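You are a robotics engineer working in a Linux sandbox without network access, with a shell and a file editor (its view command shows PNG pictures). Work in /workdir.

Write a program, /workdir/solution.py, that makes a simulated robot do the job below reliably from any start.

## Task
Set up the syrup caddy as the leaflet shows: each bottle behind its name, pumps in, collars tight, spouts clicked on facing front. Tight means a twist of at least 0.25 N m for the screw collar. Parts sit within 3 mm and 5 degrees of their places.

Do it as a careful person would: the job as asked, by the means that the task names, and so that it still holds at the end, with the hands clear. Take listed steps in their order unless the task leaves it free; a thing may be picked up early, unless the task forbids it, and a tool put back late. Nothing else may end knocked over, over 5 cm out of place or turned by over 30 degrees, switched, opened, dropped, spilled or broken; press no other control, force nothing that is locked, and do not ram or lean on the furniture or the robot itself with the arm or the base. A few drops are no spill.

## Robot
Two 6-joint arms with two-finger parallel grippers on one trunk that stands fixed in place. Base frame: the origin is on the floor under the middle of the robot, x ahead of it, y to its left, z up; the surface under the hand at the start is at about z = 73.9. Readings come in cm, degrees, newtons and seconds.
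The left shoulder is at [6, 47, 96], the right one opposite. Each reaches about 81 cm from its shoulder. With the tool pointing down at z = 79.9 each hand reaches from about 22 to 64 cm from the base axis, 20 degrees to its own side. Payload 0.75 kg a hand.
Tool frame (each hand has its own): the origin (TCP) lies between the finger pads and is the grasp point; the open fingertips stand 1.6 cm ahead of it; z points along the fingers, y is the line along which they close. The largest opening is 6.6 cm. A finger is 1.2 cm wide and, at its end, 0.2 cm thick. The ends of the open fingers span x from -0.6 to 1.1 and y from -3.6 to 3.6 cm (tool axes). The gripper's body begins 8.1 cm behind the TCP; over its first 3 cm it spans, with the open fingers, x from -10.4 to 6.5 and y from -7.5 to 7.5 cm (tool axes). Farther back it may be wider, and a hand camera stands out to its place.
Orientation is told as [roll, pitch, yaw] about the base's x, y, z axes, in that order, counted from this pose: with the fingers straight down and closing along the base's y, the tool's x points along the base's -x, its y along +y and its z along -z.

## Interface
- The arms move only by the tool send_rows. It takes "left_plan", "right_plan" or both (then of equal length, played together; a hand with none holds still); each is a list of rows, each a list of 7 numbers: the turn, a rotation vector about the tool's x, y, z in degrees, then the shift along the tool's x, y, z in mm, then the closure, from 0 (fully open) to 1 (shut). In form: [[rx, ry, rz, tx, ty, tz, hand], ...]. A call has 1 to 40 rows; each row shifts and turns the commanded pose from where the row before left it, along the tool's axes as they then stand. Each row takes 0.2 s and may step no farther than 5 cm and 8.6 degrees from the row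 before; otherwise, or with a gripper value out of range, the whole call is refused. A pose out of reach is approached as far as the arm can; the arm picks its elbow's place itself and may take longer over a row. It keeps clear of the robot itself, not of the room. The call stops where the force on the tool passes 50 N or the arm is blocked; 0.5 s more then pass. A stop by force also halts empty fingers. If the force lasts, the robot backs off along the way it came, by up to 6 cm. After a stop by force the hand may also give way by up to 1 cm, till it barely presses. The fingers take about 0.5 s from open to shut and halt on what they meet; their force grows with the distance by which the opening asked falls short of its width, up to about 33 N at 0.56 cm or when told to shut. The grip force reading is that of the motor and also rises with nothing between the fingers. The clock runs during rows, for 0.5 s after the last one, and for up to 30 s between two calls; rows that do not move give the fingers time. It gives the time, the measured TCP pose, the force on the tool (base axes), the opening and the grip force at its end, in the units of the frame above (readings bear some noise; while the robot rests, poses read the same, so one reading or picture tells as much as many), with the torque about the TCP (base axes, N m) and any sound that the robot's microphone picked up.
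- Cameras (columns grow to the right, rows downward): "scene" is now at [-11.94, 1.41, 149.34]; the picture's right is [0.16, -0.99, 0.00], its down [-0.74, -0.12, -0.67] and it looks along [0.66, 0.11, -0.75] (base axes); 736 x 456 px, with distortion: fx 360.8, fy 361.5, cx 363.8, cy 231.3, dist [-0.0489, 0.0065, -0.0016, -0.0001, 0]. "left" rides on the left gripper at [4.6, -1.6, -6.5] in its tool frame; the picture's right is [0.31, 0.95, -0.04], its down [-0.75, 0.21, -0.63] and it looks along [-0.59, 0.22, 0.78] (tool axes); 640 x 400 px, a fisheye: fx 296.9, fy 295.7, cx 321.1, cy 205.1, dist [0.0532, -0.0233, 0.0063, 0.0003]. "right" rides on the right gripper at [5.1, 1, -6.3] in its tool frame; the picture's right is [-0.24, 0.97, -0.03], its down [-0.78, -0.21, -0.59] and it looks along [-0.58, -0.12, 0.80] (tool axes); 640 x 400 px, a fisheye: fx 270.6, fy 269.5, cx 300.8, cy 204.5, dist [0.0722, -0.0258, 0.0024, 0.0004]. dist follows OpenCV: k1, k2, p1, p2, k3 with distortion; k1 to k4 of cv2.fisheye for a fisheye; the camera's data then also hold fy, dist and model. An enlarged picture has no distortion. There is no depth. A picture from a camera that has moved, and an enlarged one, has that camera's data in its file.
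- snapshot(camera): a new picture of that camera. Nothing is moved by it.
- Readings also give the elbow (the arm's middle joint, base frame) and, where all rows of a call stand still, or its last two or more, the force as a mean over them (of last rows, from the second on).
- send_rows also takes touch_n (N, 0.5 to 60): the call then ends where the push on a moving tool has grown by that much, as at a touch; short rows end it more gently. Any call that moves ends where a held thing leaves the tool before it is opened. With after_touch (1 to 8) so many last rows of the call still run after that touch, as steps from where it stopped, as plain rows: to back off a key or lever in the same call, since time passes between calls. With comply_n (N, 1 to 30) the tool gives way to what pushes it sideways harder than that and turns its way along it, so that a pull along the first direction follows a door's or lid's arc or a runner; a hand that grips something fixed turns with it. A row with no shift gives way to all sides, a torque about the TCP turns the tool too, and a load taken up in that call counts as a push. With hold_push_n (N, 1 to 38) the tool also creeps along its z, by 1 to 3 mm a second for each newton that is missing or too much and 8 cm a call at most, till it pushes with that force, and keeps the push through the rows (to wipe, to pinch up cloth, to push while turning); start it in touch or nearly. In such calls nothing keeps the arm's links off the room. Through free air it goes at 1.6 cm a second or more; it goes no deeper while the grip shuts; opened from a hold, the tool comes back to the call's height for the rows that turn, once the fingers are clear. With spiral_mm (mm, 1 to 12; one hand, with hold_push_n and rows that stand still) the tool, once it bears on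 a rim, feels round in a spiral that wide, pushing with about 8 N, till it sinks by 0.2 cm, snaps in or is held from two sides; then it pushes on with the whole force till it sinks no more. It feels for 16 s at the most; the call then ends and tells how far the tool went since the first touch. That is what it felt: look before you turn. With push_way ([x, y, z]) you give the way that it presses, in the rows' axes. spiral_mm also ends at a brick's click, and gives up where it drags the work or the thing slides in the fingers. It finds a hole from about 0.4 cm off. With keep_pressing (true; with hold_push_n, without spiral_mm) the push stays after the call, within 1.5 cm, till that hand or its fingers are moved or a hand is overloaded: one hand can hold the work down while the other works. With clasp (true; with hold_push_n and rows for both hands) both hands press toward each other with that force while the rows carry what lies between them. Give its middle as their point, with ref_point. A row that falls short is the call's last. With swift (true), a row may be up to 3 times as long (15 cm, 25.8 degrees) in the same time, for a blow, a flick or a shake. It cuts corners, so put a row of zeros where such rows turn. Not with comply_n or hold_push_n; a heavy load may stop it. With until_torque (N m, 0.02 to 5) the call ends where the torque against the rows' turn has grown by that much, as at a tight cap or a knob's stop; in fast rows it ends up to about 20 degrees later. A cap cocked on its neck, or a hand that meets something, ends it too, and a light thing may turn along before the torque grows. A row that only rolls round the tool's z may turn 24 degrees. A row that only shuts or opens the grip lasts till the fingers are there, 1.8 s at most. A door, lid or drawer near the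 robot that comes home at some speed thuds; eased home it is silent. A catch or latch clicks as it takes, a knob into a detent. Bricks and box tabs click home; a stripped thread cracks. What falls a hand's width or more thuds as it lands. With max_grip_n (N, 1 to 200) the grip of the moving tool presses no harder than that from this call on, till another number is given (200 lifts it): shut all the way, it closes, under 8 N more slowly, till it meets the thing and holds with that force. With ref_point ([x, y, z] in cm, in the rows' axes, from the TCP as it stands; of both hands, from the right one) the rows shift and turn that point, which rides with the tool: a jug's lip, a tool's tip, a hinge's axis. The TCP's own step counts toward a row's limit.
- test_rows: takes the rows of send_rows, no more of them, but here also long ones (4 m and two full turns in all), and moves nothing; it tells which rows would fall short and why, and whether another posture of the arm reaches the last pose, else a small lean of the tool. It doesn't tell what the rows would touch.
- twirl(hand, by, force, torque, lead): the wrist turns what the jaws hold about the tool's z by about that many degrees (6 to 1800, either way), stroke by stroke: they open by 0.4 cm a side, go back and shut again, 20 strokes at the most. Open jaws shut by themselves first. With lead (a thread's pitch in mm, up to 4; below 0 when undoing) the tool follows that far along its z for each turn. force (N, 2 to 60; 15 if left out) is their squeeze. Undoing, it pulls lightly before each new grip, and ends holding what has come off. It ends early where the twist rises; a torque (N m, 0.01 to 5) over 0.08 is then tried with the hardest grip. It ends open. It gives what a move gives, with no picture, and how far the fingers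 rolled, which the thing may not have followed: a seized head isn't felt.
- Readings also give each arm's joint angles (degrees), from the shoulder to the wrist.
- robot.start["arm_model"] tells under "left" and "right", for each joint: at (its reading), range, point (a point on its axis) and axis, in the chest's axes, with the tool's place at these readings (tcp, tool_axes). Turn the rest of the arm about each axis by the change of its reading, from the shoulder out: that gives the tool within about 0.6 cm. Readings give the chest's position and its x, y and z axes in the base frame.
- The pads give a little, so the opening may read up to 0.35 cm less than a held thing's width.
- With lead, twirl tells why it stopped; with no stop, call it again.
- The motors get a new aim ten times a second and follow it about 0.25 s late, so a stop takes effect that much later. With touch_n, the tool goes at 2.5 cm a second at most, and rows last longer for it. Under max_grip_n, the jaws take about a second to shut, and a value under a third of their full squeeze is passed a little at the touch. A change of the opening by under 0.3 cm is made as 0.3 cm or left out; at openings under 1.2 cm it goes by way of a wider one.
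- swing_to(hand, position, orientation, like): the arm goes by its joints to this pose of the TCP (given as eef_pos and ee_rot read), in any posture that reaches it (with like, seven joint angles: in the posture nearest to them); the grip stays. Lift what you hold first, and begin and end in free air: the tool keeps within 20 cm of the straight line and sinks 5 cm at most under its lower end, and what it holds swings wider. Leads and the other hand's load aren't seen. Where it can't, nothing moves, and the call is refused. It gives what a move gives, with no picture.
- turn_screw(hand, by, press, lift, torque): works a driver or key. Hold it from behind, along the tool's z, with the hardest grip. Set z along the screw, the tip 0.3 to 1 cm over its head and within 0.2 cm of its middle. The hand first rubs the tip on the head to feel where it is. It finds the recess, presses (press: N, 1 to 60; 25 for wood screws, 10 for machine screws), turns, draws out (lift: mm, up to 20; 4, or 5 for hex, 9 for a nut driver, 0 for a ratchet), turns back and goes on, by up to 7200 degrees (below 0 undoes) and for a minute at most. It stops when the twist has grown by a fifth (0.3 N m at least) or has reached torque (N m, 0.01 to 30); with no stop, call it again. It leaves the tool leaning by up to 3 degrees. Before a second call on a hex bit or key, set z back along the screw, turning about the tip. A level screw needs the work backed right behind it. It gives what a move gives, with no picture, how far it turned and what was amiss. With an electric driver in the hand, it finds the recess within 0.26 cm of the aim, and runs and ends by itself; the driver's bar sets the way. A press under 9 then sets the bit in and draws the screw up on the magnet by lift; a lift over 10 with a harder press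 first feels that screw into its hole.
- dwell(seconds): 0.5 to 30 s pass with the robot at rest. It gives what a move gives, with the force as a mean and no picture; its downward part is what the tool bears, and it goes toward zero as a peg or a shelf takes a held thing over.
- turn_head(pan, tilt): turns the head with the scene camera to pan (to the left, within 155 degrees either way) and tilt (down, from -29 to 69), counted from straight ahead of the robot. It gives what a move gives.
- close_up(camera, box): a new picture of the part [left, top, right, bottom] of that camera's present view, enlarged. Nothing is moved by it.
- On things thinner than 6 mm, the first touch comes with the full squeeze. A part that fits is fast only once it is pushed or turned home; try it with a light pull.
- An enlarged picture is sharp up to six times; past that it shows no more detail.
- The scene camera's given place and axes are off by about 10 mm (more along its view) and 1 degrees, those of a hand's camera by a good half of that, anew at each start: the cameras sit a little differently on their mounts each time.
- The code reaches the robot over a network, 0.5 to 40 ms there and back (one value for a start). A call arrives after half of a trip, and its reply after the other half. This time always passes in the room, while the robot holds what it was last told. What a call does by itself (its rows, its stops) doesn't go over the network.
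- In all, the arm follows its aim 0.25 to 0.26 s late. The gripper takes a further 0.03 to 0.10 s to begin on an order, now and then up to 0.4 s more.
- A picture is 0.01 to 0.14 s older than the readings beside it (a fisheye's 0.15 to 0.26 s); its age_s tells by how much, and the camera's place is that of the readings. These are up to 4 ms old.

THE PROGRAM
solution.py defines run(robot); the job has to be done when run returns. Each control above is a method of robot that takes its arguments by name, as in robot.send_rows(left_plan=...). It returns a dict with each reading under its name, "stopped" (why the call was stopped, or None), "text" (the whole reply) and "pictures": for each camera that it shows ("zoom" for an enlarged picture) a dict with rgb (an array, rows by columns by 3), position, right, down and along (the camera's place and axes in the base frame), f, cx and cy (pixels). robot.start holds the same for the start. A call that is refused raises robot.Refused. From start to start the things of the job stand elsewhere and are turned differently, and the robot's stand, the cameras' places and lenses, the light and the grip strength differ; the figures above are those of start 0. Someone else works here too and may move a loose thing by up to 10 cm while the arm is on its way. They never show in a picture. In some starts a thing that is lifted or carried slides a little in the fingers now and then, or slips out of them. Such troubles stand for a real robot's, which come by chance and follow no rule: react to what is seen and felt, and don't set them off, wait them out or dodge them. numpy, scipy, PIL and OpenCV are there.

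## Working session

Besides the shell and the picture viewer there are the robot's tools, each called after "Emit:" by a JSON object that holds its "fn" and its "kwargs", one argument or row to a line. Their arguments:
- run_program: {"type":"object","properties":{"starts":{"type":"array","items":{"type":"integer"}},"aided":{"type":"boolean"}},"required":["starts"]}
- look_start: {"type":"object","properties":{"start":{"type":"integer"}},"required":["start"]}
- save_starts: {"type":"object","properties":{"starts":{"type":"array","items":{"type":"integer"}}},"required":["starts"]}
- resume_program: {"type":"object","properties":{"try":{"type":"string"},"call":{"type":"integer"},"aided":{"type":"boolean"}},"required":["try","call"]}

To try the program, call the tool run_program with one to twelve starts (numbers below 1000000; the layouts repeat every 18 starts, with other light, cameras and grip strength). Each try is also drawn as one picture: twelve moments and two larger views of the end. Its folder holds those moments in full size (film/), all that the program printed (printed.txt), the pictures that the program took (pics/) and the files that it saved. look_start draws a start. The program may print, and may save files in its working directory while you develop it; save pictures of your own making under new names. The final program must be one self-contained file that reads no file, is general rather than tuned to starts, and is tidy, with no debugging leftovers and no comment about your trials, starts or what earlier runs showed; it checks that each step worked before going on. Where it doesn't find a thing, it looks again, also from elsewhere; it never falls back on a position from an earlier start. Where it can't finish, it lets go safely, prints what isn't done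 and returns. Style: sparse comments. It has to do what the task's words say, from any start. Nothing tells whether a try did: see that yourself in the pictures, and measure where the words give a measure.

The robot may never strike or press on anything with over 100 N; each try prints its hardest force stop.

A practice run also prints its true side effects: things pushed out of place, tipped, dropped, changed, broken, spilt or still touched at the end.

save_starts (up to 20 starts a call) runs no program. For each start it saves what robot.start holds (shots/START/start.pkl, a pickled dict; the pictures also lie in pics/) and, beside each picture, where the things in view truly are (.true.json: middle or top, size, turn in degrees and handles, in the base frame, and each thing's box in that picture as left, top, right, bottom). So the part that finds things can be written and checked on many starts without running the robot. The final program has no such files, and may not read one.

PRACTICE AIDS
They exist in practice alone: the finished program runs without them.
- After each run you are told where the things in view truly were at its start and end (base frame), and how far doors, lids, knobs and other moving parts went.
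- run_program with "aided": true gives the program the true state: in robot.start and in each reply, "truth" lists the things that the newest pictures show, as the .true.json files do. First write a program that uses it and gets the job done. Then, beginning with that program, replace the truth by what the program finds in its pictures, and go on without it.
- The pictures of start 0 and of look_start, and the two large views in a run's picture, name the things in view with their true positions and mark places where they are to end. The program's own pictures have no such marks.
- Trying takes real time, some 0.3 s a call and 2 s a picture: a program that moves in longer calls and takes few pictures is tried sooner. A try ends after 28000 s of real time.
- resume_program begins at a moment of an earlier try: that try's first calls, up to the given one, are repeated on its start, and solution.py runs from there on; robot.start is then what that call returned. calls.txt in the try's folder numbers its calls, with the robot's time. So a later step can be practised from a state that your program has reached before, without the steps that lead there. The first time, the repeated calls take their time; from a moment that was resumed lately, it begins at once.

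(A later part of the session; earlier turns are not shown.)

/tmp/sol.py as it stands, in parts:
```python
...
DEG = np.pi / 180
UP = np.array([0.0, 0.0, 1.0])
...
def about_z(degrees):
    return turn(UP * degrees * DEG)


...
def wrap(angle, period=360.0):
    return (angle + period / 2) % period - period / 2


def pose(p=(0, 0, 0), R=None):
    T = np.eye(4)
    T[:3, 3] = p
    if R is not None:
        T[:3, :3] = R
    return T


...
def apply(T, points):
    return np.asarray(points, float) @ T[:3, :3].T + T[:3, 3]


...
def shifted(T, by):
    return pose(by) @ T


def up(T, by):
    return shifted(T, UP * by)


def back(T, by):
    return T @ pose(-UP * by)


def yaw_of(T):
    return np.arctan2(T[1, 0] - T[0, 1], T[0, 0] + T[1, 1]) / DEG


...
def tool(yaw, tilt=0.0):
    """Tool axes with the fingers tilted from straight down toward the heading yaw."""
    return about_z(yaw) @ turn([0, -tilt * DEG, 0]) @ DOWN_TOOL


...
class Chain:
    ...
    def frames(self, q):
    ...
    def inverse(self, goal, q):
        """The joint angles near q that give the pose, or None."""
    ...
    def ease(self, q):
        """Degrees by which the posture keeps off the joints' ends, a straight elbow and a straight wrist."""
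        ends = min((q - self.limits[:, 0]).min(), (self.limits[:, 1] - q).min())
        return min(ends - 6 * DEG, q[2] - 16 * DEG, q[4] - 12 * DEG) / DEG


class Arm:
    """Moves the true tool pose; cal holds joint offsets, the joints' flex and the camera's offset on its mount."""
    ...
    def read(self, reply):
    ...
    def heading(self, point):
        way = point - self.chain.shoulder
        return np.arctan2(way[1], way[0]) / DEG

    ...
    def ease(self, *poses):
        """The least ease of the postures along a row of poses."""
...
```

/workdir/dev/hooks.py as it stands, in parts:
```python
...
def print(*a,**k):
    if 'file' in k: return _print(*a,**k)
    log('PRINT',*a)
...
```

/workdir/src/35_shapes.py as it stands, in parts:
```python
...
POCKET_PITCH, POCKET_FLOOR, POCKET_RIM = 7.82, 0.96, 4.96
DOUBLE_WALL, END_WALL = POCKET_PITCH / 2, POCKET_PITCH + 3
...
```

View /workdir/pics/a.png

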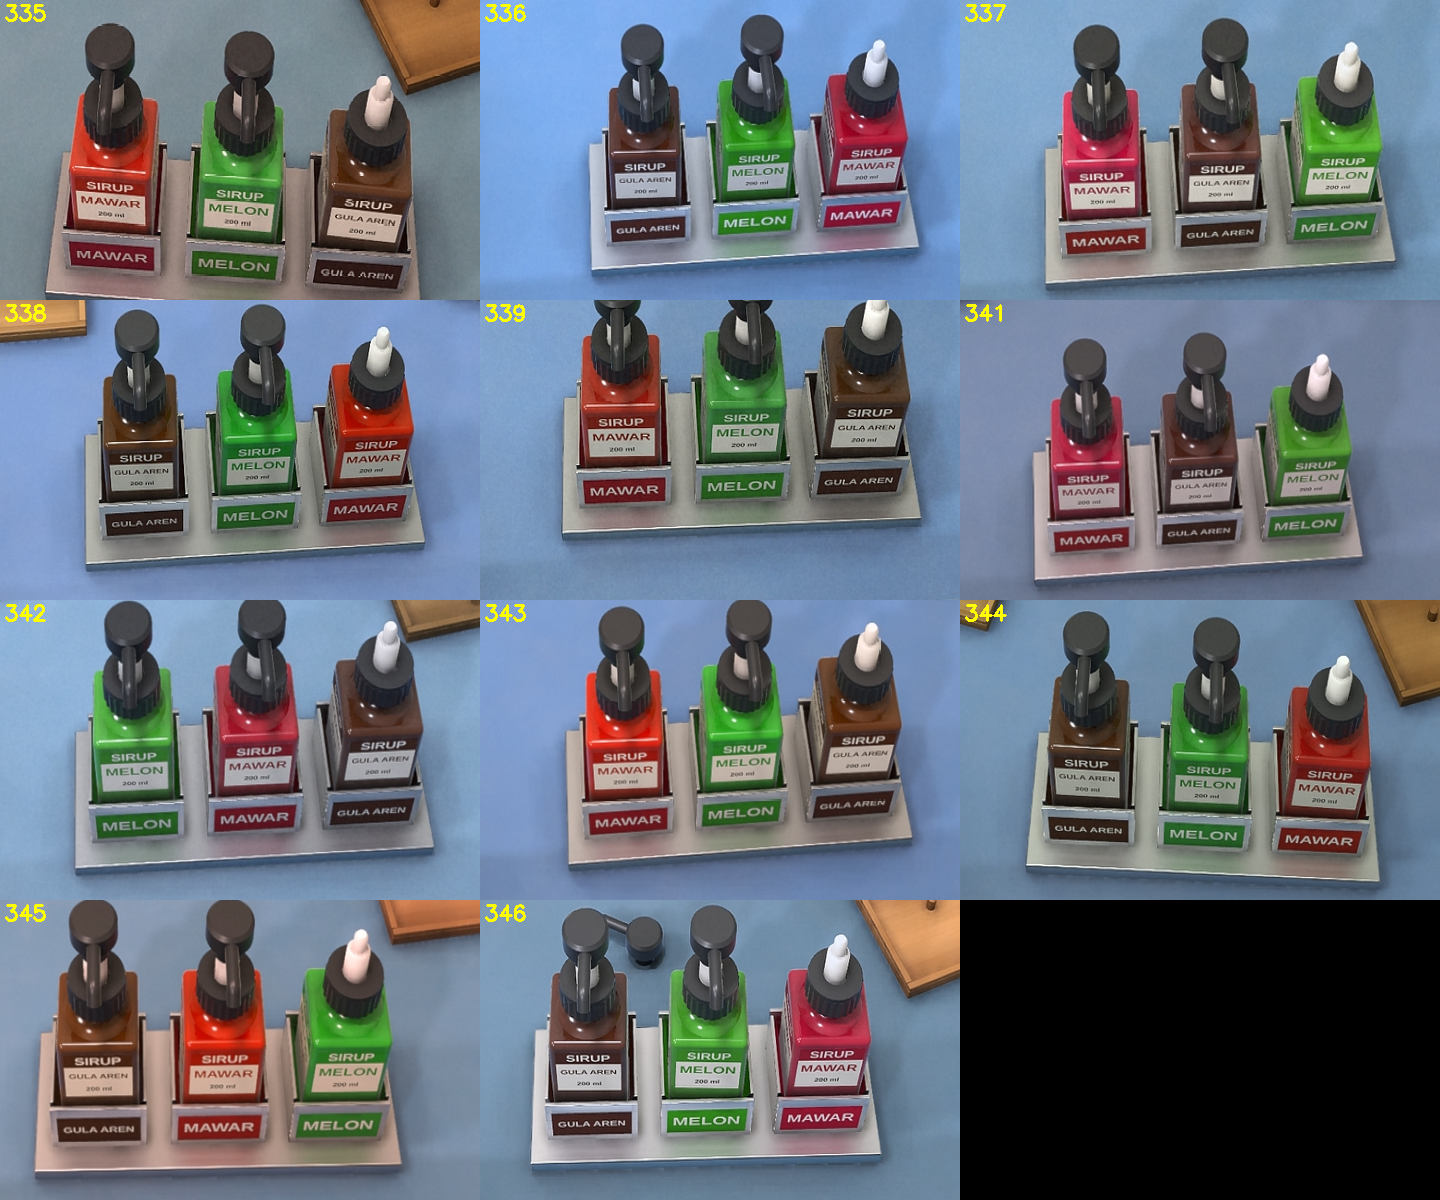

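View /workdir/runs/051_start340/film.png

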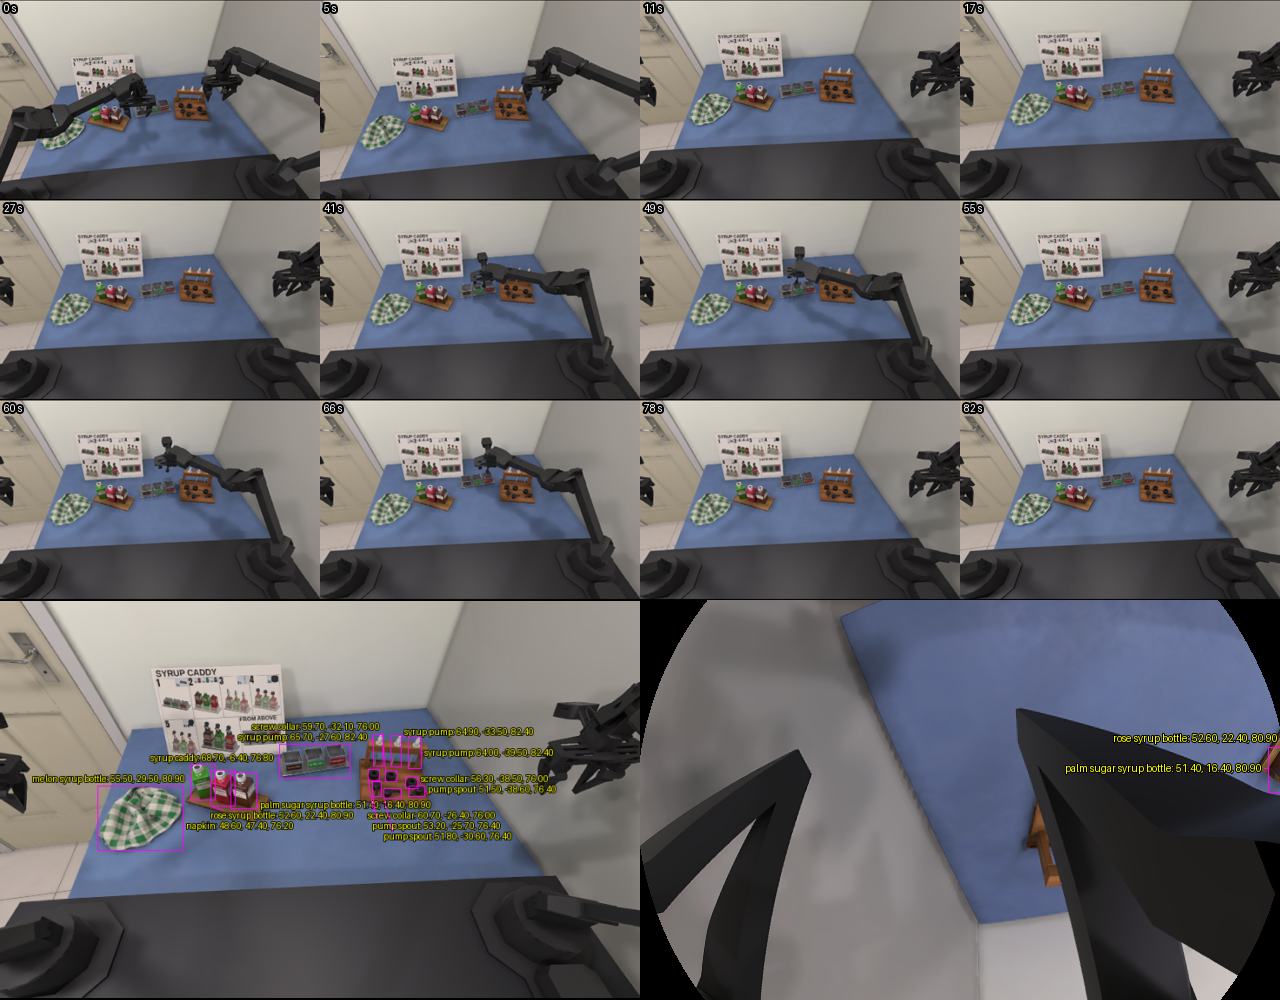

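```bash
cd /workdir && sed -n 1535,1770p solution.py
```

```text
            rubs = sum(max(2 - depth(apply(stance(state), foot)).min(), 0) ** 2 for state in states)
            return rubs + 0.2 * (norm((way[0] - now)[:2]) + norm((way[1] - way[0])[:2])) + norm(way[1][:2] - WORK_PLACE)

        pull = np.clip(now[0] - 39, 1, 14)
        ways = [(now + [-pull, pull * np.tan(veer * DEG), -share * now[2]], np.r_[WORK_PLACE + shift, 0])
                for veer in range(-45, 46, 5) for share in (0, 0.5, 1) for shift in ([0, 0], [0, -4], [-3, 0], [0, 3])]
        corners = np.array([now, *min(ways, key=cost)])
        marks = np.r_[0, np.cumsum(np.linalg.norm(np.diff(corners, axis=0) * [1, 1, 0.2], axis=1))]
        stops = np.r_[np.arange(0.6, 4, 0.6), 4.6, np.arange(6, marks[-1] + 5, 2.5)]
        return [stance(state) for state in np.transpose([np.interp(stops, marks, values) for values in corners.T])]


WORK_PLACE = np.array([31.0, -8.0])
ORDER = [BOTTLE, PUMP, COLLAR, SPOUT]
TWIST = 0.42
RUN_UP = 1.8
BOTTLE_PLAY = 5


class Job:
    def __init__(self, robot):
        self.robot = robot
        self.left, self.right = self.arms = Arm(robot, "left"), Arm(robot, "right")
        self.eyes = Eyes(robot, self.arms)
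        self.world = World(self.eyes)
        self.planner = Planner(self.world)
        self.stacks = [[], [], []]
        self.tight, self.clicked, self.facing = set(), set(), set()
        self.syrups = self.held = None

    # Moving about

    def rise(self, arm):
        high = self.planner.hover(arm, arm.T)
        if high[2, 3] > arm.T[2, 3] + 0.5:
            arm.move(high)

    def go_over(self, arm, T):
        self.rise(arm)
        arm.travel(self.planner.hover(arm, T))

    def come_to(self, arm, T):
        self.go_over(arm, T)
        arm.move(T)

    def park(self, arm):
        if not arm.parked:
            self.rise(arm)
            arm.closure = 0.0
            arm.travel(pose([27, 53 * arm.side, 105], tool(0)))
            arm.parked = True

    def let_go(self, arm, gap):
        arm.load, self.held = 0.0, None
        arm.follow([arm.q])
        arm.jaws(gap)
        arm.move(back(arm.T, 4.5), speed=2)

    def persist(self, action, *args, tries=8):
        """Tries a step again, with the hands cleared, till it has worked."""
        for left in reversed(range(tries)):
            try:
                return action(*args)
            except (Trouble, self.robot.Refused) as trouble:
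                print(f"{action.__name__}: {trouble}")
                self.clear_hands()
                if not left:
                    raise Trouble(trouble)

    def clear_hands(self):
        """Puts back what is held and takes both hands away."""
        for arm in self.arms:
            if self.held and self.held.arm is arm:
                self.put_back()
            for _ in range(3):
                try:
                    if arm.closure == 1:
                        self.let_go(arm, min(arm.gap + 1.6, 6.6))
                    self.park(arm)
                except Trouble:
                    arm.swing(arm.q - np.array([0, 8, 0, 0, 0, 0]) * DEG)

    def put_back(self):
        arm, part = self.held.arm, self.held.part
        part.T = arm.T @ self.held.grip
        try:
            if arm.gap > 0.6:
                arm.move(up(arm.T, part.shape.rise), speed=1.5)
                self.set_down(self.held.origin)
        except Trouble:
            if self.held and arm.gap > 0.6:
                row = [0, 0, 0, *map(float, -10 * arm.T[2, :3]), 1]
                arm.read(self.robot.send_rows(**{arm.hand + "_plan": [row] * 30}, touch_n=10))
                arm.swing(arm.q)
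        if part in self.world.things:
            self.world.forget(part)

    # The caddy

    def find(self, shape, near):
        found = self.world.hunt(shape, 1, near)
        if not found:
            raise Trouble(f"the {shape.name} is not to be seen")
        return found[0]

    def open_eyes(self):
        for arm in self.arms:
            self.park(arm)
        self.eyes.face(-3, 50)
        for arm in self.arms:
            views = [(self.eyes.lenses[arm], self.robot.start[arm.hand + "_finger_gap"])]
            arm.jaws(4.6)
            views.append((self.eyes.hand(arm).view, arm.gap))
            arm.closure = 0.0
            self.eyes.find_fingers(arm, views)

    def new_stance(self):
        """Finds the caddy in the scene and adds that sighting to the calibration."""
        eyes, world = self.eyes, self.world
        for _ in range(2):
            world.caddy = caddy = world.caddy or self.find(CADDY, 0)
            shot = eyes.scene(caddy.at + 2 * UP, 19)
            fit = eyes.measure([caddy], [shot], [3, 3, 3, 0.03, 0.03, 0.1], {0: 5, 1: 9, 5: 0.2}, blur=4)
            if fit.score > 0.6 and fit.seen > 0.9:
                eyes.stances.append(fit.T)
                eyes.note(shot, fit)
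                caddy.T = eyes.calibrate()
                return
            world.things.remove(caddy)
            world.caddy = None
        raise Trouble("the caddy is not to be seen")

    def sight_caddy(self, arm, views):
        """Calibrates an arm by looking at the caddy from several postures."""
        eyes, caddy, before = self.eyes, self.world.caddy, list(self.eyes.sightings)
        for yaw, tilt, along in views:
            R = tool(arm.heading(caddy.at) - arm.side * yaw, tilt)
            T = pose(apply(caddy.T, [0, along * arm.side, 3]) - R @ [2.2, 0, 14], R)
            T = next((H for H in (back(T, d) for d in (0, 3, 6)) if self.planner.room(H, 6.6, []) > 1.5), back(T, 9))
            if arm.ease(T) > 3:
                if arm.parked:
                    arm.travel(self.planner.hover(arm, T))
                arm.travel(T)
                shot = eyes.hand(arm)
                fit = eyes.measure([caddy], [shot], [2, 2, 1, 0.05, 0.05, 0.07], {0: 4, 1: 4, 2: 1.8, 5: 0.12})
                if fit.score > 0.5:
                    eyes.note(shot, fit, arm)
                    caddy.T = eyes.calibrate()
        self.park(arm)
        if len(eyes.sightings) < len(before) + len(views) // 2 or self.caddy_shift()[1] > 0.5:
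            eyes.sightings = before
            self.new_stance()
            raise Trouble(f"the {arm.hand} camera did not see the caddy stand still")

    def caddy_shift(self):
        """The move that takes the caddy and its load to where they are seen, and how far it takes a corner."""
        eyes, caddy, things = self.eyes, self.world.caddy, self.world.things
        body = [caddy] + [stack[0] for stack in self.stacks if stack]

        def look(guesses, half, far):
            shot = eyes.scene(apply(guesses[0], 6 * UP), half)
            return eyes.measure(body, [shot], [9, 9, 0, 0, 0, 0.2], {0: far, 1: far, 5: 0.1}, things, guesses=guesses, blur=4)

        def along_pockets(T):
            return look([T @ pose([0, k * POCKET_PITCH * eyes.size, 0]) for k in (0, -1, 1, -2, 2)], 24, 1.5)

        fit = along_pockets(caddy.T)
        if fit.score < 0.55:
            rough = look([caddy.T @ pose(R=about_z(yaw)) for yaw in range(-60, 61, 12)], 36, 18)
            fit = max(fit, along_pockets(rough.T), key=lambda f: f.worth)
        if fit.score < 0.35:
            return np.eye(4), np.inf
        corners = apply(caddy.T, CADDY.points)
        return fit.move, np.linalg.norm(apply(fit.move, corners) - corners, axis=1).max()

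    def follow_caddy(self):
        move, length = self.caddy_shift()
        if length > 0.3:
            for thing in [self.world.caddy] + sum(self.stacks, []):
                thing.T = move @ thing.T

    def caddy_in_reach(self):
        T = self.world.caddy.T
        far = norm((self.seat(BOTTLE, 2)[:3, 3] - self.right.chain.shoulder)[:2])
        return far < 55.5 and abs(yaw_of(T)) < 20 and T[0, 3] > 25 and T[1, 3] > -16

    def fetch_caddy(self):
        """Brings the caddy to where the hands can work from straight above."""
        self.new_stance()
        self.take_stock(STAND, PUMP, BOTTLE)
        for _ in range(3):
            if not self.caddy_in_reach():
                self.draw_caddy()
                self.new_stance()
        if not self.caddy_in_reach():
            raise Trouble("the caddy has not come within reach")

    def draw_caddy(self):
        """Draws the caddy all the way by the double wall on its right; from far off, only nearer, by any wall within reach."""
        eyes, caddy, sighted = self.eyes, self.world.caddy, []
        arm, wall, tilt = self.planner.caddy_grip()
        while arm not in sighted:
            self.sight_caddy(arm, [(10, 30, 3), (-25, 35, 0), (-40, 40, 0)])
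            sighted.append(arm)
            arm, wall, tilt = self.planner.caddy_grip()
        hold, way = functools.partial(self.planner.caddy_hold, arm, wall), self.planner.drag()
        tilts = np.interp(np.linspace(0, 1, len(way)), [0.5, 0.87], [tilt, 0])
        if (arm, wall) != (self.right, DOUBLE_WALL) or tilt > 28:
            tilts = [tilt for T in way if norm(T[:3, 3] - caddy.at) < 12]
        arm.closure = 0.25
        self.come_to(arm, up(caddy.T @ hold(tilt), 6))
        fit = eyes.measure([caddy], [eyes.hand(arm)], [1, 1, 0.3, 0.01, 0.01, 0.05], {0: 1.5, 1: 1.5})
        if fit.score < 0.45:
            raise Trouble("the caddy is not where it was seen")
        if any(norm(miss) > 0.7 for miss in arm.glide(up(fit.T @ hold(tilt), z) for z in (3, 1.5, 0))):
            raise Trouble("something is in the way of the fingers at the caddy")
        arm.jaws(0)
        if wall == DOUBLE_WALL and not 1.8 < arm.gap / eyes.size < 3.4:
            raise Trouble("the fingers missed the caddy")
        for t, miss in zip(tilts, arm.glide([T @ hold(t) for T, t in zip(way, tilts)], most=5)):
            now = arm.T @ inv(hold(t))
            caddy.T = pose([*now[:2, 3], eyes.table], about_z(yaw_of(now)))
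            if norm(miss) > 2.5:
                break
        self.let_go(arm, 5.0)
        self.park(arm)

    def calibrate_arms(self):
        self.persist(self.sight_caddy, self.left, [(10, 30, 3), (50, 30, 0), (-40, 35, 2), (0, 38, -5), (85, 20, 6), (30, 5, 8)])
        self.persist(self.sight_caddy, self.right, [(-10, 30, 0), (-55, 0, -3), (-90, 25, 2), (-130, 0, 2), (40, 25, 0), (20, 0, 0)])
        self.world.things, self.world.stand = [self.world.caddy], None

    # Loose parts

    def loose(self, shape):
        return [t for t in self.world.things if t.shape is shape and not any(t in stack for stack in self.stacks)]
```

```bash
cd /workdir && grep -n "def caddy_grip" -B14 -A30 src/70_plan.py; grep -n "def ease" -A14 src/40_arm.py; grep -n "def hover" -A16 src/70_plan.py; grep -n "def room" -A16 src/70_plan.py; grep -n "def tool" -A8 src/*.py | head -40; cat dev/s4.py; grep -n "CADDY = " -B22 -A6 src/35_shapes.py
```

```text
214-                cost += 60 * max(1 - room, 0) ** 2
215-                poses.append(T)
216-                if cost >= best[0]:
217-                    break
218-            if cost < best[0] and arm.ease(*poses) > 1:
219-                best = cost, poses[:-1] + [end]
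220-        if best[1] is None:
221-            raise Trouble(f"there is no way to carry the {part.shape.name}")
222-        return best[1]
223-
224-    def caddy_hold(self, arm, wall, tilt):
225-        rim = np.array([-2.5, arm.side * wall, POCKET_RIM]) * self.eyes.size
226-        return pose(rim, tool(0, tilt)) @ pose([-1.5, 0, 1.4])
227-
228:    def caddy_grip(self):
229-        """The arm, the wall on its side and the tool's tilt for drawing the caddy."""
230-        caddy = self.world.caddy
231-
232-        def worth(arm, wall, tilt):
233-            T = caddy.T @ self.caddy_hold(arm, wall, tilt)
234-            room = min(self.room(shifted(T, [-d, 0, 0]), 5, [caddy]) for d in (0, 4, 8))
235-            return min(arm.ease(T, up(T, 6)) / 8, room + 0.3, 1) - 0.25 * (arm.side > 0) - 0.3 * (wall == END_WALL) - tilt / 1000
236-
237-        return max(itertools.product(self.eyes.arms, (DOUBLE_WALL, END_WALL), range(12, 49, 4)), key=lambda grip: worth(*grip))
238-
239-    def drag(self):
240-        """The caddy's poses on its way over bare table to where both hands reach it well."""
241-        caddy = self.world.caddy
242-        depth = self.world.free_table([caddy])
243-        foot, now = CADDY.points * self.eyes.size, np.r_[caddy.at[:2], yaw_of(caddy.T)]
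244-
245-        def stance(state):
246-            return pose([*state[:2], self.eyes.table], about_z(state[2]))
247-
248-        def cost(way):
249-            states = np.vstack([np.linspace(now, way[0], 10), np.linspace(*way, 6)])
250-            rubs = sum(max(2 - depth(apply(stance(state), foot)).min(), 0) ** 2 for state in states)
251-            return rubs + 0.2 * (norm((way[0] - now)[:2]) + norm((way[1] - way[0])[:2])) + norm(way[1][:2] - WORK_PLACE)
252-
253-        pull = np.clip(now[0] - 39, 1, 14)
254-        ways = [(now + [-pull, pull * np.tan(veer * DEG), -share * now[2]], np.r_[WORK_PLACE + shift, 0])
255-                for veer in range(-45, 46, 5) for share in (0, 0.5, 1) for shift in ([0, 0], [0, -4], [-3, 0], [0, 3])]
256-        corners = np.array([now, *min(ways, key=cost)])
257-        marks = np.r_[0, np.cumsum(np.linalg.norm(np.diff(corners, axis=0) * [1, 1, 0.2], axis=1))]
258-        stops = np.r_[np.arange(0.6, 4, 0.6), 4.6, np.arange(6, marks[-1] + 5, 2.5)]
5:def eased(length, speed):
6-    """The share of a way that is behind after each row, for a gentle start and stop."""
7-    for n in itertools.count(1):
8-        k = np.arange(n)
9-        steps = np.minimum(speed, np.minimum(0.6 * (k + 1) ** 1.5, 0.12 * (n - k) ** 2))
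10-        if steps.sum() >= length:
11-            return np.cumsum(steps) / steps.sum()
12-
13-
14-class Chain:
15-    """The kinematics of one arm, from the model that the robot gives."""
16-
17-    USED = [0, 1, 3, 4, 5, 6]
18-
19-    def __init__(self, model, chest):
--
65:    def ease(self, q):
66-        """Degrees by which the posture keeps off the joints' ends, a straight elbow and a straight wrist."""
67-        ends = min((q - self.limits[:, 0]).min(), (self.limits[:, 1] - q).min())
68-        return min(ends - 6 * DEG, q[2] - 16 * DEG, q[4] - 12 * DEG) / DEG
69-
70-
71-class Arm:
72-    """Moves the true tool pose; cal holds joint offsets, the joints' flex and the camera's offset on its mount."""
73-
74-    SAG = -np.array([0, 0.15, 0.14, 1.2, 0.7, 0]) * DEG
75-    FRICTION = np.array([0.15, 0.05, 0.4, 0.12, 0.15, 0.15]) * DEG
76-    LOAD_FRICTION = np.array([0, 0.095, 0, 0, 0, 0]) * DEG
77-    GIVE = np.array([0.2, 0.21, 0.21, 1.0, 0.41, 7.5]) * DEG
78-    FLEX = np.array([0, 0, 0, -0.2, -0.5, 0]) * DEG
79-
--
136:    def ease(self, *poses):
137-        """The least ease of the postures along a row of poses."""
138-        q, least = None, np.inf
139-        for T in poses:
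140-            q = self.solve(T, q)
141-            if q is None:
142-                return -1.0
143-            least = min(least, self.chain.ease(q))
144-        return least
145-
146-    def burden(self, T, load):
147-        """What the shoulder bears in a pose that is within reach, in N m."""
148-        return self.chain.weight_torques(self.solve(T), load)[1]
149-
150-    def allowed(self, *poses):
36:    def hover(self, arm, T):
37-        """A pose above T from which the hand passes over everything."""
38-        tops = [self.world.bulk(t)[:, 2].max() for t in self.world.things]
39-        T = up(T, max(max(tops + [self.eyes.table + 16]) + 4.5 - T[2, 3], 0))
40-        inward = -about_z(arm.heading(T[:3, 3]))[:, 0]
41-        return next((H for H in (shifted(T, inward * d) for d in range(0, 16, 2)) if arm.ease(H) > 6), T)
42-
43-    def comfort(self, arm, T, gap, rise, but):
44-        """1 where the hand has all the room and reach it needs round about T, 0 or less where it has none."""
45-        near, _, lifted = poses = self.round_about(T, rise)
46-        room = 1.0
47-        for P in (T, back(T, 2.5), near, up(near, 4), up(T, 2), lifted):
48-            room = min(room, self.room(P, gap, but))
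49-            if room <= 0:
50-                return room
51-        ease = arm.ease(*poses) / 12
52-        return min(room, ease) if ease > 0 and arm.ease(self.hover(arm, near), near) > 2 else 0
32:    def room(self, T, gap, but):
33-        points, wanted = hand_points(gap)
34-        return (self.world.distances(apply(T, points), but) / wanted).min()
35-
36-    def hover(self, arm, T):
37-        """A pose above T from which the hand passes over everything."""
38-        tops = [self.world.bulk(t)[:, 2].max() for t in self.world.things]
39-        T = up(T, max(max(tops + [self.eyes.table + 16]) + 4.5 - T[2, 3], 0))
40-        inward = -about_z(arm.heading(T[:3, 3]))[:, 0]
41-        return next((H for H in (shifted(T, inward * d) for d in range(0, 16, 2)) if arm.ease(H) > 6), T)
42-
43-    def comfort(self, arm, T, gap, rise, but):
44-        """1 where the hand has all the room and reach it needs round about T, 0 or less where it has none."""
45-        near, _, lifted = poses = self.round_about(T, rise)
46-        room = 1.0
47-        for P in (T, back(T, 2.5), near, up(near, 4), up(T, 2), lifted):
48-            room = min(room, self.room(P, gap, but))
src/10_geom.py:84:def tool(yaw, tilt=0.0):
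src/10_geom.py-85-    """Tool axes with the fingers tilted from straight down toward the heading yaw."""
src/10_geom.py-86-    return about_z(yaw) @ turn([0, -tilt * DEG, 0]) @ DOWN_TOOL
--
src/80_job.py:680:    def tool_for(self, T):
src/80_job.py-681-        return T @ inv(self.grip)
src/80_job.py-682-
src/80_job.py-683-    @property
src/80_job.py-684-    def swing(self):
src/80_job.py-685-        return lean_of(inv(self.planned) @ self.grip)
src/80_job.py-686-
src/80_job.py-687-    def as_hung(self, end):
src/80_job.py-688-        """The part's pose on the level of end, with the tool turned as was planned."""
def main(robot):
    job=Job(robot); n=int(os.getcwd().split('_start')[-1].split('_')[0]); rng=np.random.default_rng(n)
    job.persist(job.open_eyes,tries=2); job.new_stance(); job.take_stock(STAND,PUMP,BOTTLE)
    P=job.planner; arm=job.right
    def away():
        caddy=job.world.caddy; depth=job.world.free_table([caddy]); foot=CADDY.points*job.eyes.size; best=[]
        for _ in range(60):
            veer=rng.uniform(-25,35); dy=rng.uniform(-12,12); way=[]
            for d in np.r_[np.arange(0.6,4,0.6),np.arange(4.6,11.6,1)]:
                T=pose([caddy.at[0]+d*np.cos(veer*DEG),caddy.at[1]+d*np.sin(veer*DEG),job.eyes.table],about_z(yaw_of(caddy.T)+dy*d/10))
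                H=T@P.caddy_hold(arm,END_WALL,44)
                if arm.ease(H)<2 or depth(apply(T,foot)).min()<0.3: break
                way.append(T)
            best.append((len(way)+veer/15,way))
        return max(best,key=lambda b:b[0])[1]
    P.drag=away; P.caddy_grip=lambda:(arm,END_WALL,44)
    try: job.draw_caddy()
    except Trouble as t: log('PRINT push',t)
    job.clear_hands(); del P.drag,P.caddy_grip
    grip=P.caddy_grip
    def cg():
        g=grip(); log('PRINT grip',g[0].hand,g[1:],show(job.world.caddy.T)); return g
    P.caddy_grip=cg
    try: job.persist(job.fetch_caddy,tries=4)
    except Trouble as t: log('GAVE UP',t)
    job.clear_hands(); log('PRINT end',show(job.world.caddy.T))
```

```bash
cd /workdir && ls runs/051_start340/pics | tr '\n' ' '; cat mk.sh; cat dev/main5.py | head -80
```

```text
000_left.json 000_left.png 000_right.json 000_right.png 000_scene.json 000_scene.png 008_scene.json 008_scene.png 010_left.json 010_left.png 012_right.json 012_right.png 013_zoom.json 013_zoom.png 014_zoom.json 014_zoom.png 016_zoom.json 016_zoom.png 017_zoom.json 017_zoom.png 018_zoom.json 018_zoom.png 019_zoom.json 019_zoom.png 020_zoom.json 020_zoom.png 021_zoom.json 021_zoom.png 022_zoom.json 022_zoom.png 023_zoom.json 023_zoom.png 024_zoom.json 024_zoom.png 026_zoom.json 026_zoom.png 027_zoom.json 027_zoom.png 033_right.json 033_right.png 037_right.json 037_right.png 040_right.json 040_right.png 046_zoom.json 046_zoom.png 047_scene.json 047_scene.png 052_right.json 052_right.png 058_zoom.json 058_zoom.png 059_zoom.json 059_zoom.png 060_zoom.json 060_zoom.png 061_zoom.json 061_zoom.png 062_zoom.json 062_zoom.png 063_zoom.json 063_zoom.png 064_zoom.json 064_zoom.png 065_zoom.json 065_zoom.png 067_zoom.json 067_zoom.png 068_zoom.json 068_zoom.png 069_zoom.json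 069_zoom.png 070_zoom.json 070_zoom.png 071_zoom.json 071_zoom.png 072_zoom.json 072_zoom.png 073_zoom.json 073_zoom.png #!/bin/bash
cd /workdir; for f in src/[1-8]*.py dev/hooks.py "$@"; do cat $f; echo; echo; done > solution.py; python -c "exec(compile(open('solution.py').read(),'solution.py','exec'))"
_fit_on=Job.fit_on
def fit_on(self,shape,count):
    if self.placed(shape)<count: checkpoint(self,f'{shape.name}{count}')
    _fit_on(self,shape,count)
Job.fit_on=fit_on
def main(robot):
    job = Job(robot)
    try: job.work()
    except Trouble as t: log('GAVE UP',t)
    finally:
        job.clear_hands(); checkpoint(job,'end'); log('UNDONE',job.undone())
        if PX.truth: verdict(job)
```

```bash
cd /workdir && sed -n 14,135p src/40_arm.py; grep -n "POCKET_RIM\|END_WALL\|DOUBLE_WALL\|POCKET_PITCH" src/35_shapes.py src/70_plan.py | head; sed -n 1,31p src/70_plan.py; ls shots | head -30 | tr '\n' ' '
```

```text
class Chain:
    """The kinematics of one arm, from the model that the robot gives."""

    USED = [0, 1, 3, 4, 5, 6]

    def __init__(self, model, chest):
        self.at, self.limits = np.radians(model["at"])[self.USED], np.radians(model["range"])[self.USED]
        self.points = np.array(model["point"])[self.USED] + chest
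        self.axes = unit(np.array(model["axis"])[self.USED])
        u, _, vt = np.linalg.svd(np.array(model["tool_axes"]).T)
        self.home = pose(np.array(model["tcp"]) + chest, u @ vt)
        self.shoulder = self.points[1]

    def frames(self, q):
        T, points, axes = np.eye(4), [], []
        for point, axis, angle in zip(self.points, self.axes, q - self.at):
            points.append(T[:3, :3] @ point + T[:3, 3])
            axes.append(T[:3, :3] @ axis)
            R = turn(axis * angle)
            T = T @ pose(point - R @ point, R)
        return T @ self.home, np.array(points), np.array(axes)

    def forward(self, q):
        return self.frames(q)[0]

    def jacobian(self, q):
        T, points, axes = self.frames(q)
        return T, np.vstack([np.cross(axes, T[:3, 3] - points).T, axes.T])

    def weight_torques(self, q, load=0.0):
        """A rough reckoning of what the joints bear, in N m."""
        T, points, axes = self.frames(q)
        tip = T[:3, 3]
        masses = [(1, 0.8, (points[1] + 2 * points[2]) / 3), (2, 0.7, (points[2] + points[4]) / 2),
                  (4, 0.75, (points[4] + tip) / 2), (5, 0.1, apply(T, [-8, 0, -10])), (5, load, tip)]
        lever = sum(kg * (at - points) * (np.arange(6) <= last)[:, None] for last, kg, at in masses)
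        return 0.0981 * (lever[:, 0] * axes[:, 1] - lever[:, 1] * axes[:, 0])

    def inverse(self, goal, q):
        """The joint angles near q that give the pose, or None."""
        q, scale = np.array(q, float), np.array([1, 1, 1, 20, 20, 20])
        for _ in range(40):
            T, J = self.jacobian(q)
            miss = np.r_[goal[:3, 3] - T[:3, 3], turn_of(goal[:3, :3] @ T[:3, :3].T)] * scale
            if np.abs(miss).max() < 1e-3:
                return q
            J = J * scale[:, None]
            dq = np.linalg.solve(J.T @ J + 0.05 * np.eye(6), J.T @ miss)
            q += dq * min(1.0, 0.35 / np.abs(dq).max())
        return None

    def ease(self, q):
        """Degrees by which the posture keeps off the joints' ends, a straight elbow and a straight wrist."""
        ends = min((q - self.limits[:, 0]).min(), (self.limits[:, 1] - q).min())
        return min(ends - 6 * DEG, q[2] - 16 * DEG, q[4] - 12 * DEG) / DEG


class Arm:
    """Moves the true tool pose; cal holds joint offsets, the joints' flex and the camera's offset on its mount."""

    SAG = -np.array([0, 0.15, 0.14, 1.2, 0.7, 0]) * DEG
    FRICTION = np.array([0.15, 0.05, 0.4, 0.12, 0.15, 0.15]) * DEG
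    LOAD_FRICTION = np.array([0, 0.095, 0, 0, 0, 0]) * DEG
    GIVE = np.array([0.2, 0.21, 0.21, 1.0, 0.41, 7.5]) * DEG
    FLEX = np.array([0, 0, 0, -0.2, -0.5, 0]) * DEG

    def __init__(self, robot, hand):
        self.robot, self.hand = robot, hand
        start = robot.start
        self.side = 1 if hand == "left" else -1
        self.chain = Chain(start["arm_model"][hand], np.array(start["chest position"]))
        self.cal = np.zeros(18)
        self.closure = self.load = 0.0
        self.parked, self.heard = False, ""
        self.read(start)
        self.aim = self.q.copy()
        self.mount = inv(self.told) @ View(start["pictures"][hand]).T

    def read(self, reply):
        def get(name):
            return reply[self.hand + "_" + name]

        R = Rotation.from_euler("xyz", get("ee_rot"), degrees=True).as_matrix() @ DOWN_TOOL
        self.told = pose(get("eef_pos"), R)
        rough = np.radians(get("joint angles"))[Chain.USED]
        fine = self.chain.inverse(self.told, rough)
        self.q = rough if fine is None or np.abs(fine - rough).max() > DEG else fine
        self.gap, self.force, self.moment = get("finger_gap"), np.array(get("force")), np.array(get("moment"))
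        self.heard += str(reply.get("heard") or "")
        return reply

    def bend(self, q, cal=None):
        cal = self.cal if cal is None else cal
        return cal[:6] + (self.FLEX + cal[6:12]) * self.chain.weight_torques(q, self.load)

    @property
    def T(self):
        return self.chain.forward(self.q + self.bend(self.q))

    @property
    def twist(self):
        return -self.moment @ self.told[:3, 2]

    def camera(self, q, cal):
        return self.chain.forward(q + self.bend(q, cal)) @ step(cal[12:]) @ self.mount

    def heading(self, point):
        way = point - self.chain.shoulder
        return np.arctan2(way[1], way[0]) / DEG

    def solve(self, T, near=None):
        """The readings at which the tool truly has the pose T, or None."""
        if near is None:
            near = np.array([self.heading(apply(T, -20 * UP)) * DEG * self.chain.axes[0, 2], 0.2, 1.6, 0, 1.1, 0])
            now, _, axes = self.chain.frames(near)
            near[5] = wrap(yaw_of(T[:3, :3] @ now[:3, :3].T)) * DEG * np.sign(axes[5, 2])
        q = self.chain.inverse(T, near)
        if q is None:
            return None
        q = q - self.bend(q - self.bend(q))
        return q if self.chain.ease(q) > 0 else None

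src/35_shapes.py:2:POCKET_PITCH, POCKET_FLOOR, POCKET_RIM = 7.82, 0.96, 4.96
src/35_shapes.py:3:DOUBLE_WALL, END_WALL = POCKET_PITCH / 2, POCKET_PITCH + 3
src/35_shapes.py:71:        for y in (-POCKET_PITCH, 0, POCKET_PITCH):
src/35_shapes.py:72:            self.solids.append(box([-3.11, y - 3.11, 0], [3.11, y + 3.11, POCKET_RIM]))
src/35_shapes.py:73:            rows += [level_frame(-a, a, y - a, y + a, POCKET_RIM, (8, 8), kind, 0.6)
src/35_shapes.py:75:            rows += [line([i, y + j, 0.87], [i, y + j, POCKET_RIM], 4, weight=0.3)
src/70_plan.py:225:        rim = np.array([-2.5, arm.side * wall, POCKET_RIM]) * self.eyes.size
src/70_plan.py:235:            return min(arm.ease(T, up(T, 6)) / 8, room + 0.3, 1) - 0.25 * (arm.side > 0) - 0.3 * (wall == END_WALL) - tilt / 1000
src/70_plan.py:237:        return max(itertools.product(self.eyes.arms, (DOUBLE_WALL, END_WALL), range(12, 49, 4)), key=lambda grip: worth(*grip))
MOST_BURDEN = 10.6
FINGERTIP = np.array([0.37, 0, 1.6])
NO_PLAN = (-np.inf, None, None, None)


def slant_of(T):
    return 180 - lean_of(T)


@functools.lru_cache(maxsize=None)
def holds(shape, size):
    """The tool's poses, in a part's frame, in which the fingers meet nothing but the place to be gripped."""
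    proud = shape.points[np.hypot(*shape.points[:, :2].T) > shape.width / 2 + 0.25] * size
    slants = [0, 180] + [s * a for s in (1, -1) for a in (12, 25, 35, 45, 52, 60, 72, 90, 128, 140, 155)]
    found = []
    for slant, yaw in itertools.product(slants, range(0, 360, 10 if shape is SPOUT else 15)):
        R = tool(yaw, slant)
        hold = pose(shape.core * size - R @ shape.pad, R)
        fingers = finger_poses(hold, shape.width * size) + finger_poses(hold, shape.opening)
        if all((FINGER.solids[0].distance(apply(inv(F), proud)) > 0.1).all() for F in fingers):
            found.append(hold)
    return found


class Planner:
    """Chooses grips and ways that the arms can reach and that leave room round the hand."""

    def __init__(self, world):
        self.world, self.eyes = world, world.eyes
        self.failed, self.tried = [], []

0 1 10 1005 1006 1007 11 12 13 14 15 16 17 18 19 2 20 2008 2009 2010 23 3 3011 3012 3013 36 4 40014 40015 40016 
```

View /workdir/runs/051_start340/pics/052_right.png

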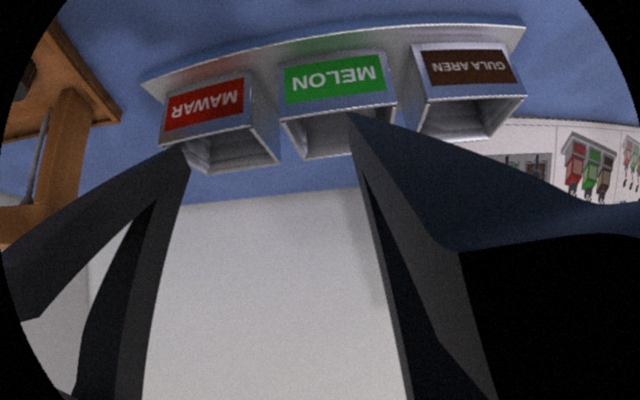

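```bash
cd /workdir && cat > t.py <<'E'
import pickle,glob,types
src="\n\n".join(open(f).read() for f in sorted(glob.glob('src/[1-8]*.py')))
exec(src)
class R: pass
r=R(); r.start=pickle.load(open('shots/16/start.pkl','rb'))
arm=Arm(r,'right'); left=Arm(r,'left')
print(np.degrees(arm.chain.limits).round(), arm.chain.points.round(1), arm.chain.home[:3,3])
def hold(a,wall,tilt,yaw=0):
    rim=np.array([-2.5,a.side*wall,POCKET_RIM])
    return pose(rim,tool(yaw,tilt))@pose([-1.5,0,1.4])
def raw(a,T):
    near = np.array([a.heading(apply(T, -20 * UP)) * DEG * a.chain.axes[0, 2], 0.2, 1.6, 0, 1.1, 0])
    now, _, axes = a.chain.frames(near)
    near[5] = wrap(yaw_of(T[:3, :3] @ now[:3, :3].T)) * DEG * np.sign(axes[5, 2])
    q=a.chain.inverse(T,near)
    return None if q is None else np.degrees(q).round()
for x,y,yaw in [(68.7,-6.4,10),(70,-3,-15),(70,-3,20),(68,2,0),(66,3,-20)]:
    C=pose([x,y,74.3],about_z(yaw)); print(x,y,yaw)
    for a,wall in ((arm,DOUBLE_WALL),(arm,END_WALL),(left,END_WALL)):
        print(' ',a.hand,wall,[(t,round(a.ease(C@hold(a,wall,t))),round(a.ease(up(C@hold(a,wall,t),6))),round(a.ease(back(C@hold(a,wall,t),6)))) for t in (36,44,48,52,56,60,66)])
    print(raw(arm,C@hold(arm,END_WALL,48)),raw(arm,C@hold(arm,END_WALL,56)))
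    for yw,tilt,along in [(10, 30, 3), (-25, 35, 0), (-40, 40, 0)]:
        out=[]
        for more in (0,10,20):
            Rr=tool(arm.heading(C[:3,3])-arm.side*yw,tilt+more)
            T=pose(apply(C,[0,along*arm.side,3])-Rr@[2.2,0,14],Rr)
            out.append([round(arm.ease(back(T,d))) for d in (0,3,6,9)])
        Rr=tool(arm.heading(C[:3,3])-arm.side*yw,tilt); T=pose(apply(C,[0,along*arm.side,3])-Rr@[2.2,0,14],Rr)
        inward=-about_z(arm.heading(T[:3,3]))[:,0]
        print('  view',yw,out,[round(arm.ease(shifted(T,inward*d))) for d in (0,3,6,9)])
E
python t.py
```

```text
[[-175.  175.]
 [-104.   70.]
 [   2.  178.]
 [-175.  175.]
 [-105.  126.]
 [-175.  175.]] [[  6.  -47.   91.2]
 [  6.  -47.   96. ]
 [ 11.  -44.5 126.1]
 [ 28.9 -35.7 124.9]
 [ 37.9 -31.2 124.4]
 [ 37.7 -31.3 113.9]] [ 37.58 -31.36 104.39]
68.7 -6.4 10
  right 3.91 [(36, -1, -1, 3), (44, -1, -1, 9), (48, -1, 0, 10), (52, -1, 3, 11), (56, -1, 4, 12), (60, -1, 5, 12), (66, -1, 6, 11)]
  right 10.82 [(36, -1, -1, 11), (44, 1, 7, 14), (48, 3, 9, 9), (52, 4, 10, 6), (56, 4, 8, 5), (60, 4, 6, 8), (66, 4, 7, 15)]
  left 10.82 [(36, -1, -1, -1), (44, -1, -1, -1), (48, -1, -1, -1), (52, -1, -1, -1), (56, -1, -1, -1), (60, -1, -1, -1), (66, -1, -1, -1)]
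[ 29.  61.  53. -37.  24.  47.] [ 29.  60.  60. -71.  17.  82.]
  view 10 [[4, 11, 17, 22], [19, 24, 25, 26], [7, 7, 7, 8]] [4, 16, 24, 30]
  view -25 [[3, 10, 16, 21], [16, 21, 26, 31], [19, 21, 23, 24]] [3, 15, 23, 29]
  view -40 [[-1, -1, 7, 12], [6, 11, 16, 20], [8, 12, 16, 20]] [-1, 9, 18, 24]
70 -3 -15
  right 3.91 [(36, -1, -1, -1), (44, -1, -1, -1), (48, -1, -1, -1), (52, -1, -1, -1), (56, -1, -1, -1), (60, -1, -1, -1), (66, -1, -1, -1)]
  right 10.82 [(36, -1, -1, -1), (44, -1, -1, 4), (48, -1, -1, 5), (52, -1, -1, 6), (56, -1, 0, 6), (60, -1, 1, 5), (66, -1, 1, 4)]
  left 10.82 [(36, -1, -1, -1), (44, -1, -1, -1), (48, -1, -1, -1), (52, -1, -1, 2), (56, -1, -1, 4), (60, -1, -1, 5), (66, -1, -1, 5)]
[ 39.  73.  30. -47.  55.  74.] [ 40.  70.  38. -61.  51.  87.]
  view 10 [[-1, -1, 7, 14], [15, 21, 27, 28], [8, 8, 8, 9]] [-1, 10, 20, 27]
  view -25 [[-1, -1, -1, 3], [7, 14, 19, 25], [13, 19, 24, 25]] [-1, 3, 15, 23]
  view -40 [[-1, -1, -1, -1], [-1, -1, 6, 12], [-1, 5, 10, 14]] [-1, -1, 9, 18]
70 -3 20
  right 3.91 [(36, -1, -1, -1), (44, -1, -1, 1), (48, -1, -1, 4), (52, -1, -1, 6), (56, -1, -1, 4), (60, -1, -1, 2), (66, -1, -1, 6)]
  right 10.82 [(36, -1, -1, -1), (44, -1, -1, 6), (48, -1, -1, 8), (52, -1, -1, 3), (56, -1, -1, -1), (60, -1, 2, -1), (66, -1, -1, 3)]
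  left 10.82 [(36, -1, -1, -1), (44, -1, -1, -1), (48, -1, -1, -1), (52, -1, -1, -1), (56, -1, -1, -1), (60, -1, -1, -1), (66, -1, -1, -1)]
None [ 28.  71.  37. -24.  18.  28.]
  view 10 [[-1, -1, -1, -1], [10, 17, 23, 28], [11, 10, 10, 11]] [-1, -1, 15, 23]
  view -25 [[-1, -1, -1, 3], [7, 14, 19, 25], [13, 19, 24, 25]] [-1, 3, 15, 23]
  view -40 [[-1, -1, -1, -1], [-1, -1, 6, 12], [-1, 5, 10, 14]] [-1, -1, 9, 18]
68 2 0
  right 3.91 [(36, -1, -1, -1), (44, -1, -1, -1), (48, -1, -1, -1), (52, -1, -1, -1), (56, -1, -1, -1), (60, -1, -1, -1), (66, -1, -1, -1)]
  right 10.82 [(36, -1, -1, -1), (44, -1, -1, 4), (48, -1, -1, 6), (52, -1, -1, 7), (56, -1, -1, 7), (60, -1, 0, 7), (66, -1, 1, 6)]
  left 10.82 [(36, -1, -1, 7), (44, -1, 3, 11), (48, -1, 5, 12), (52, -1, 6, 13), (56, 1, 7, 13), (60, 1, 8, 12), (66, 0, 8, 11)]
[ 39.  78.  20. -38.  49.  56.] [ 40.  72.  36. -57.  40.  75.]
  view 10 [[-1, -1, -1, -1], [10, 16, 22, 28], [11, 10, 10, 10]] [-1, -1, 14, 23]
  view -25 [[-1, -1, -1, -1], [1, 9, 16, 21], [10, 16, 21, 25]] [-1, -1, 11, 19]
  view -40 [[-1, -1, -1, -1], [-1, -1, -1, 6], [-1, 1, 6, 11]] [-1, -1, 4, 15]
66 3 -20
  right 3.91 [(36, -1, -1, -1), (44, -1, -1, -1), (48, -1, -1, -1), (52, -1, -1, -1), (56, -1, -1, -1), (60, -1, -1, -1), (66, -1, -1, -1)]
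  right 10.82 [(36, -1, -1, -1), (44, -1, -1, -1), (48, -1, -1, -1), (52, -1, -1, -1), (56, -1, -1, -1), (60, -1, -1, -1), (66, -1, -1, -1)]
  left 10.82 [(36, -1, -1, 10), (44, -1, 5, 11), (48, 1, 7, 4), (52, 3, 8, -1), (56, -1, 2, -1), (60, -1, -1, 1), (66, 2, -1, 10)]
None None
  view 10 [[-1, -1, 5, 14], [15, 21, 27, 28], [8, 7, 8, 8]] [-1, 10, 19, 26]
  view -25 [[-1, -1, -1, -1], [5, 12, 18, 24], [12, 18, 23, 25]] [-1, -1, 14, 22]
  view -40 [[-1, -1, -1, -1], [-1, -1, 5, 10], [-1, 4, 9, 13]] [-1, -1, 8, 17]
```

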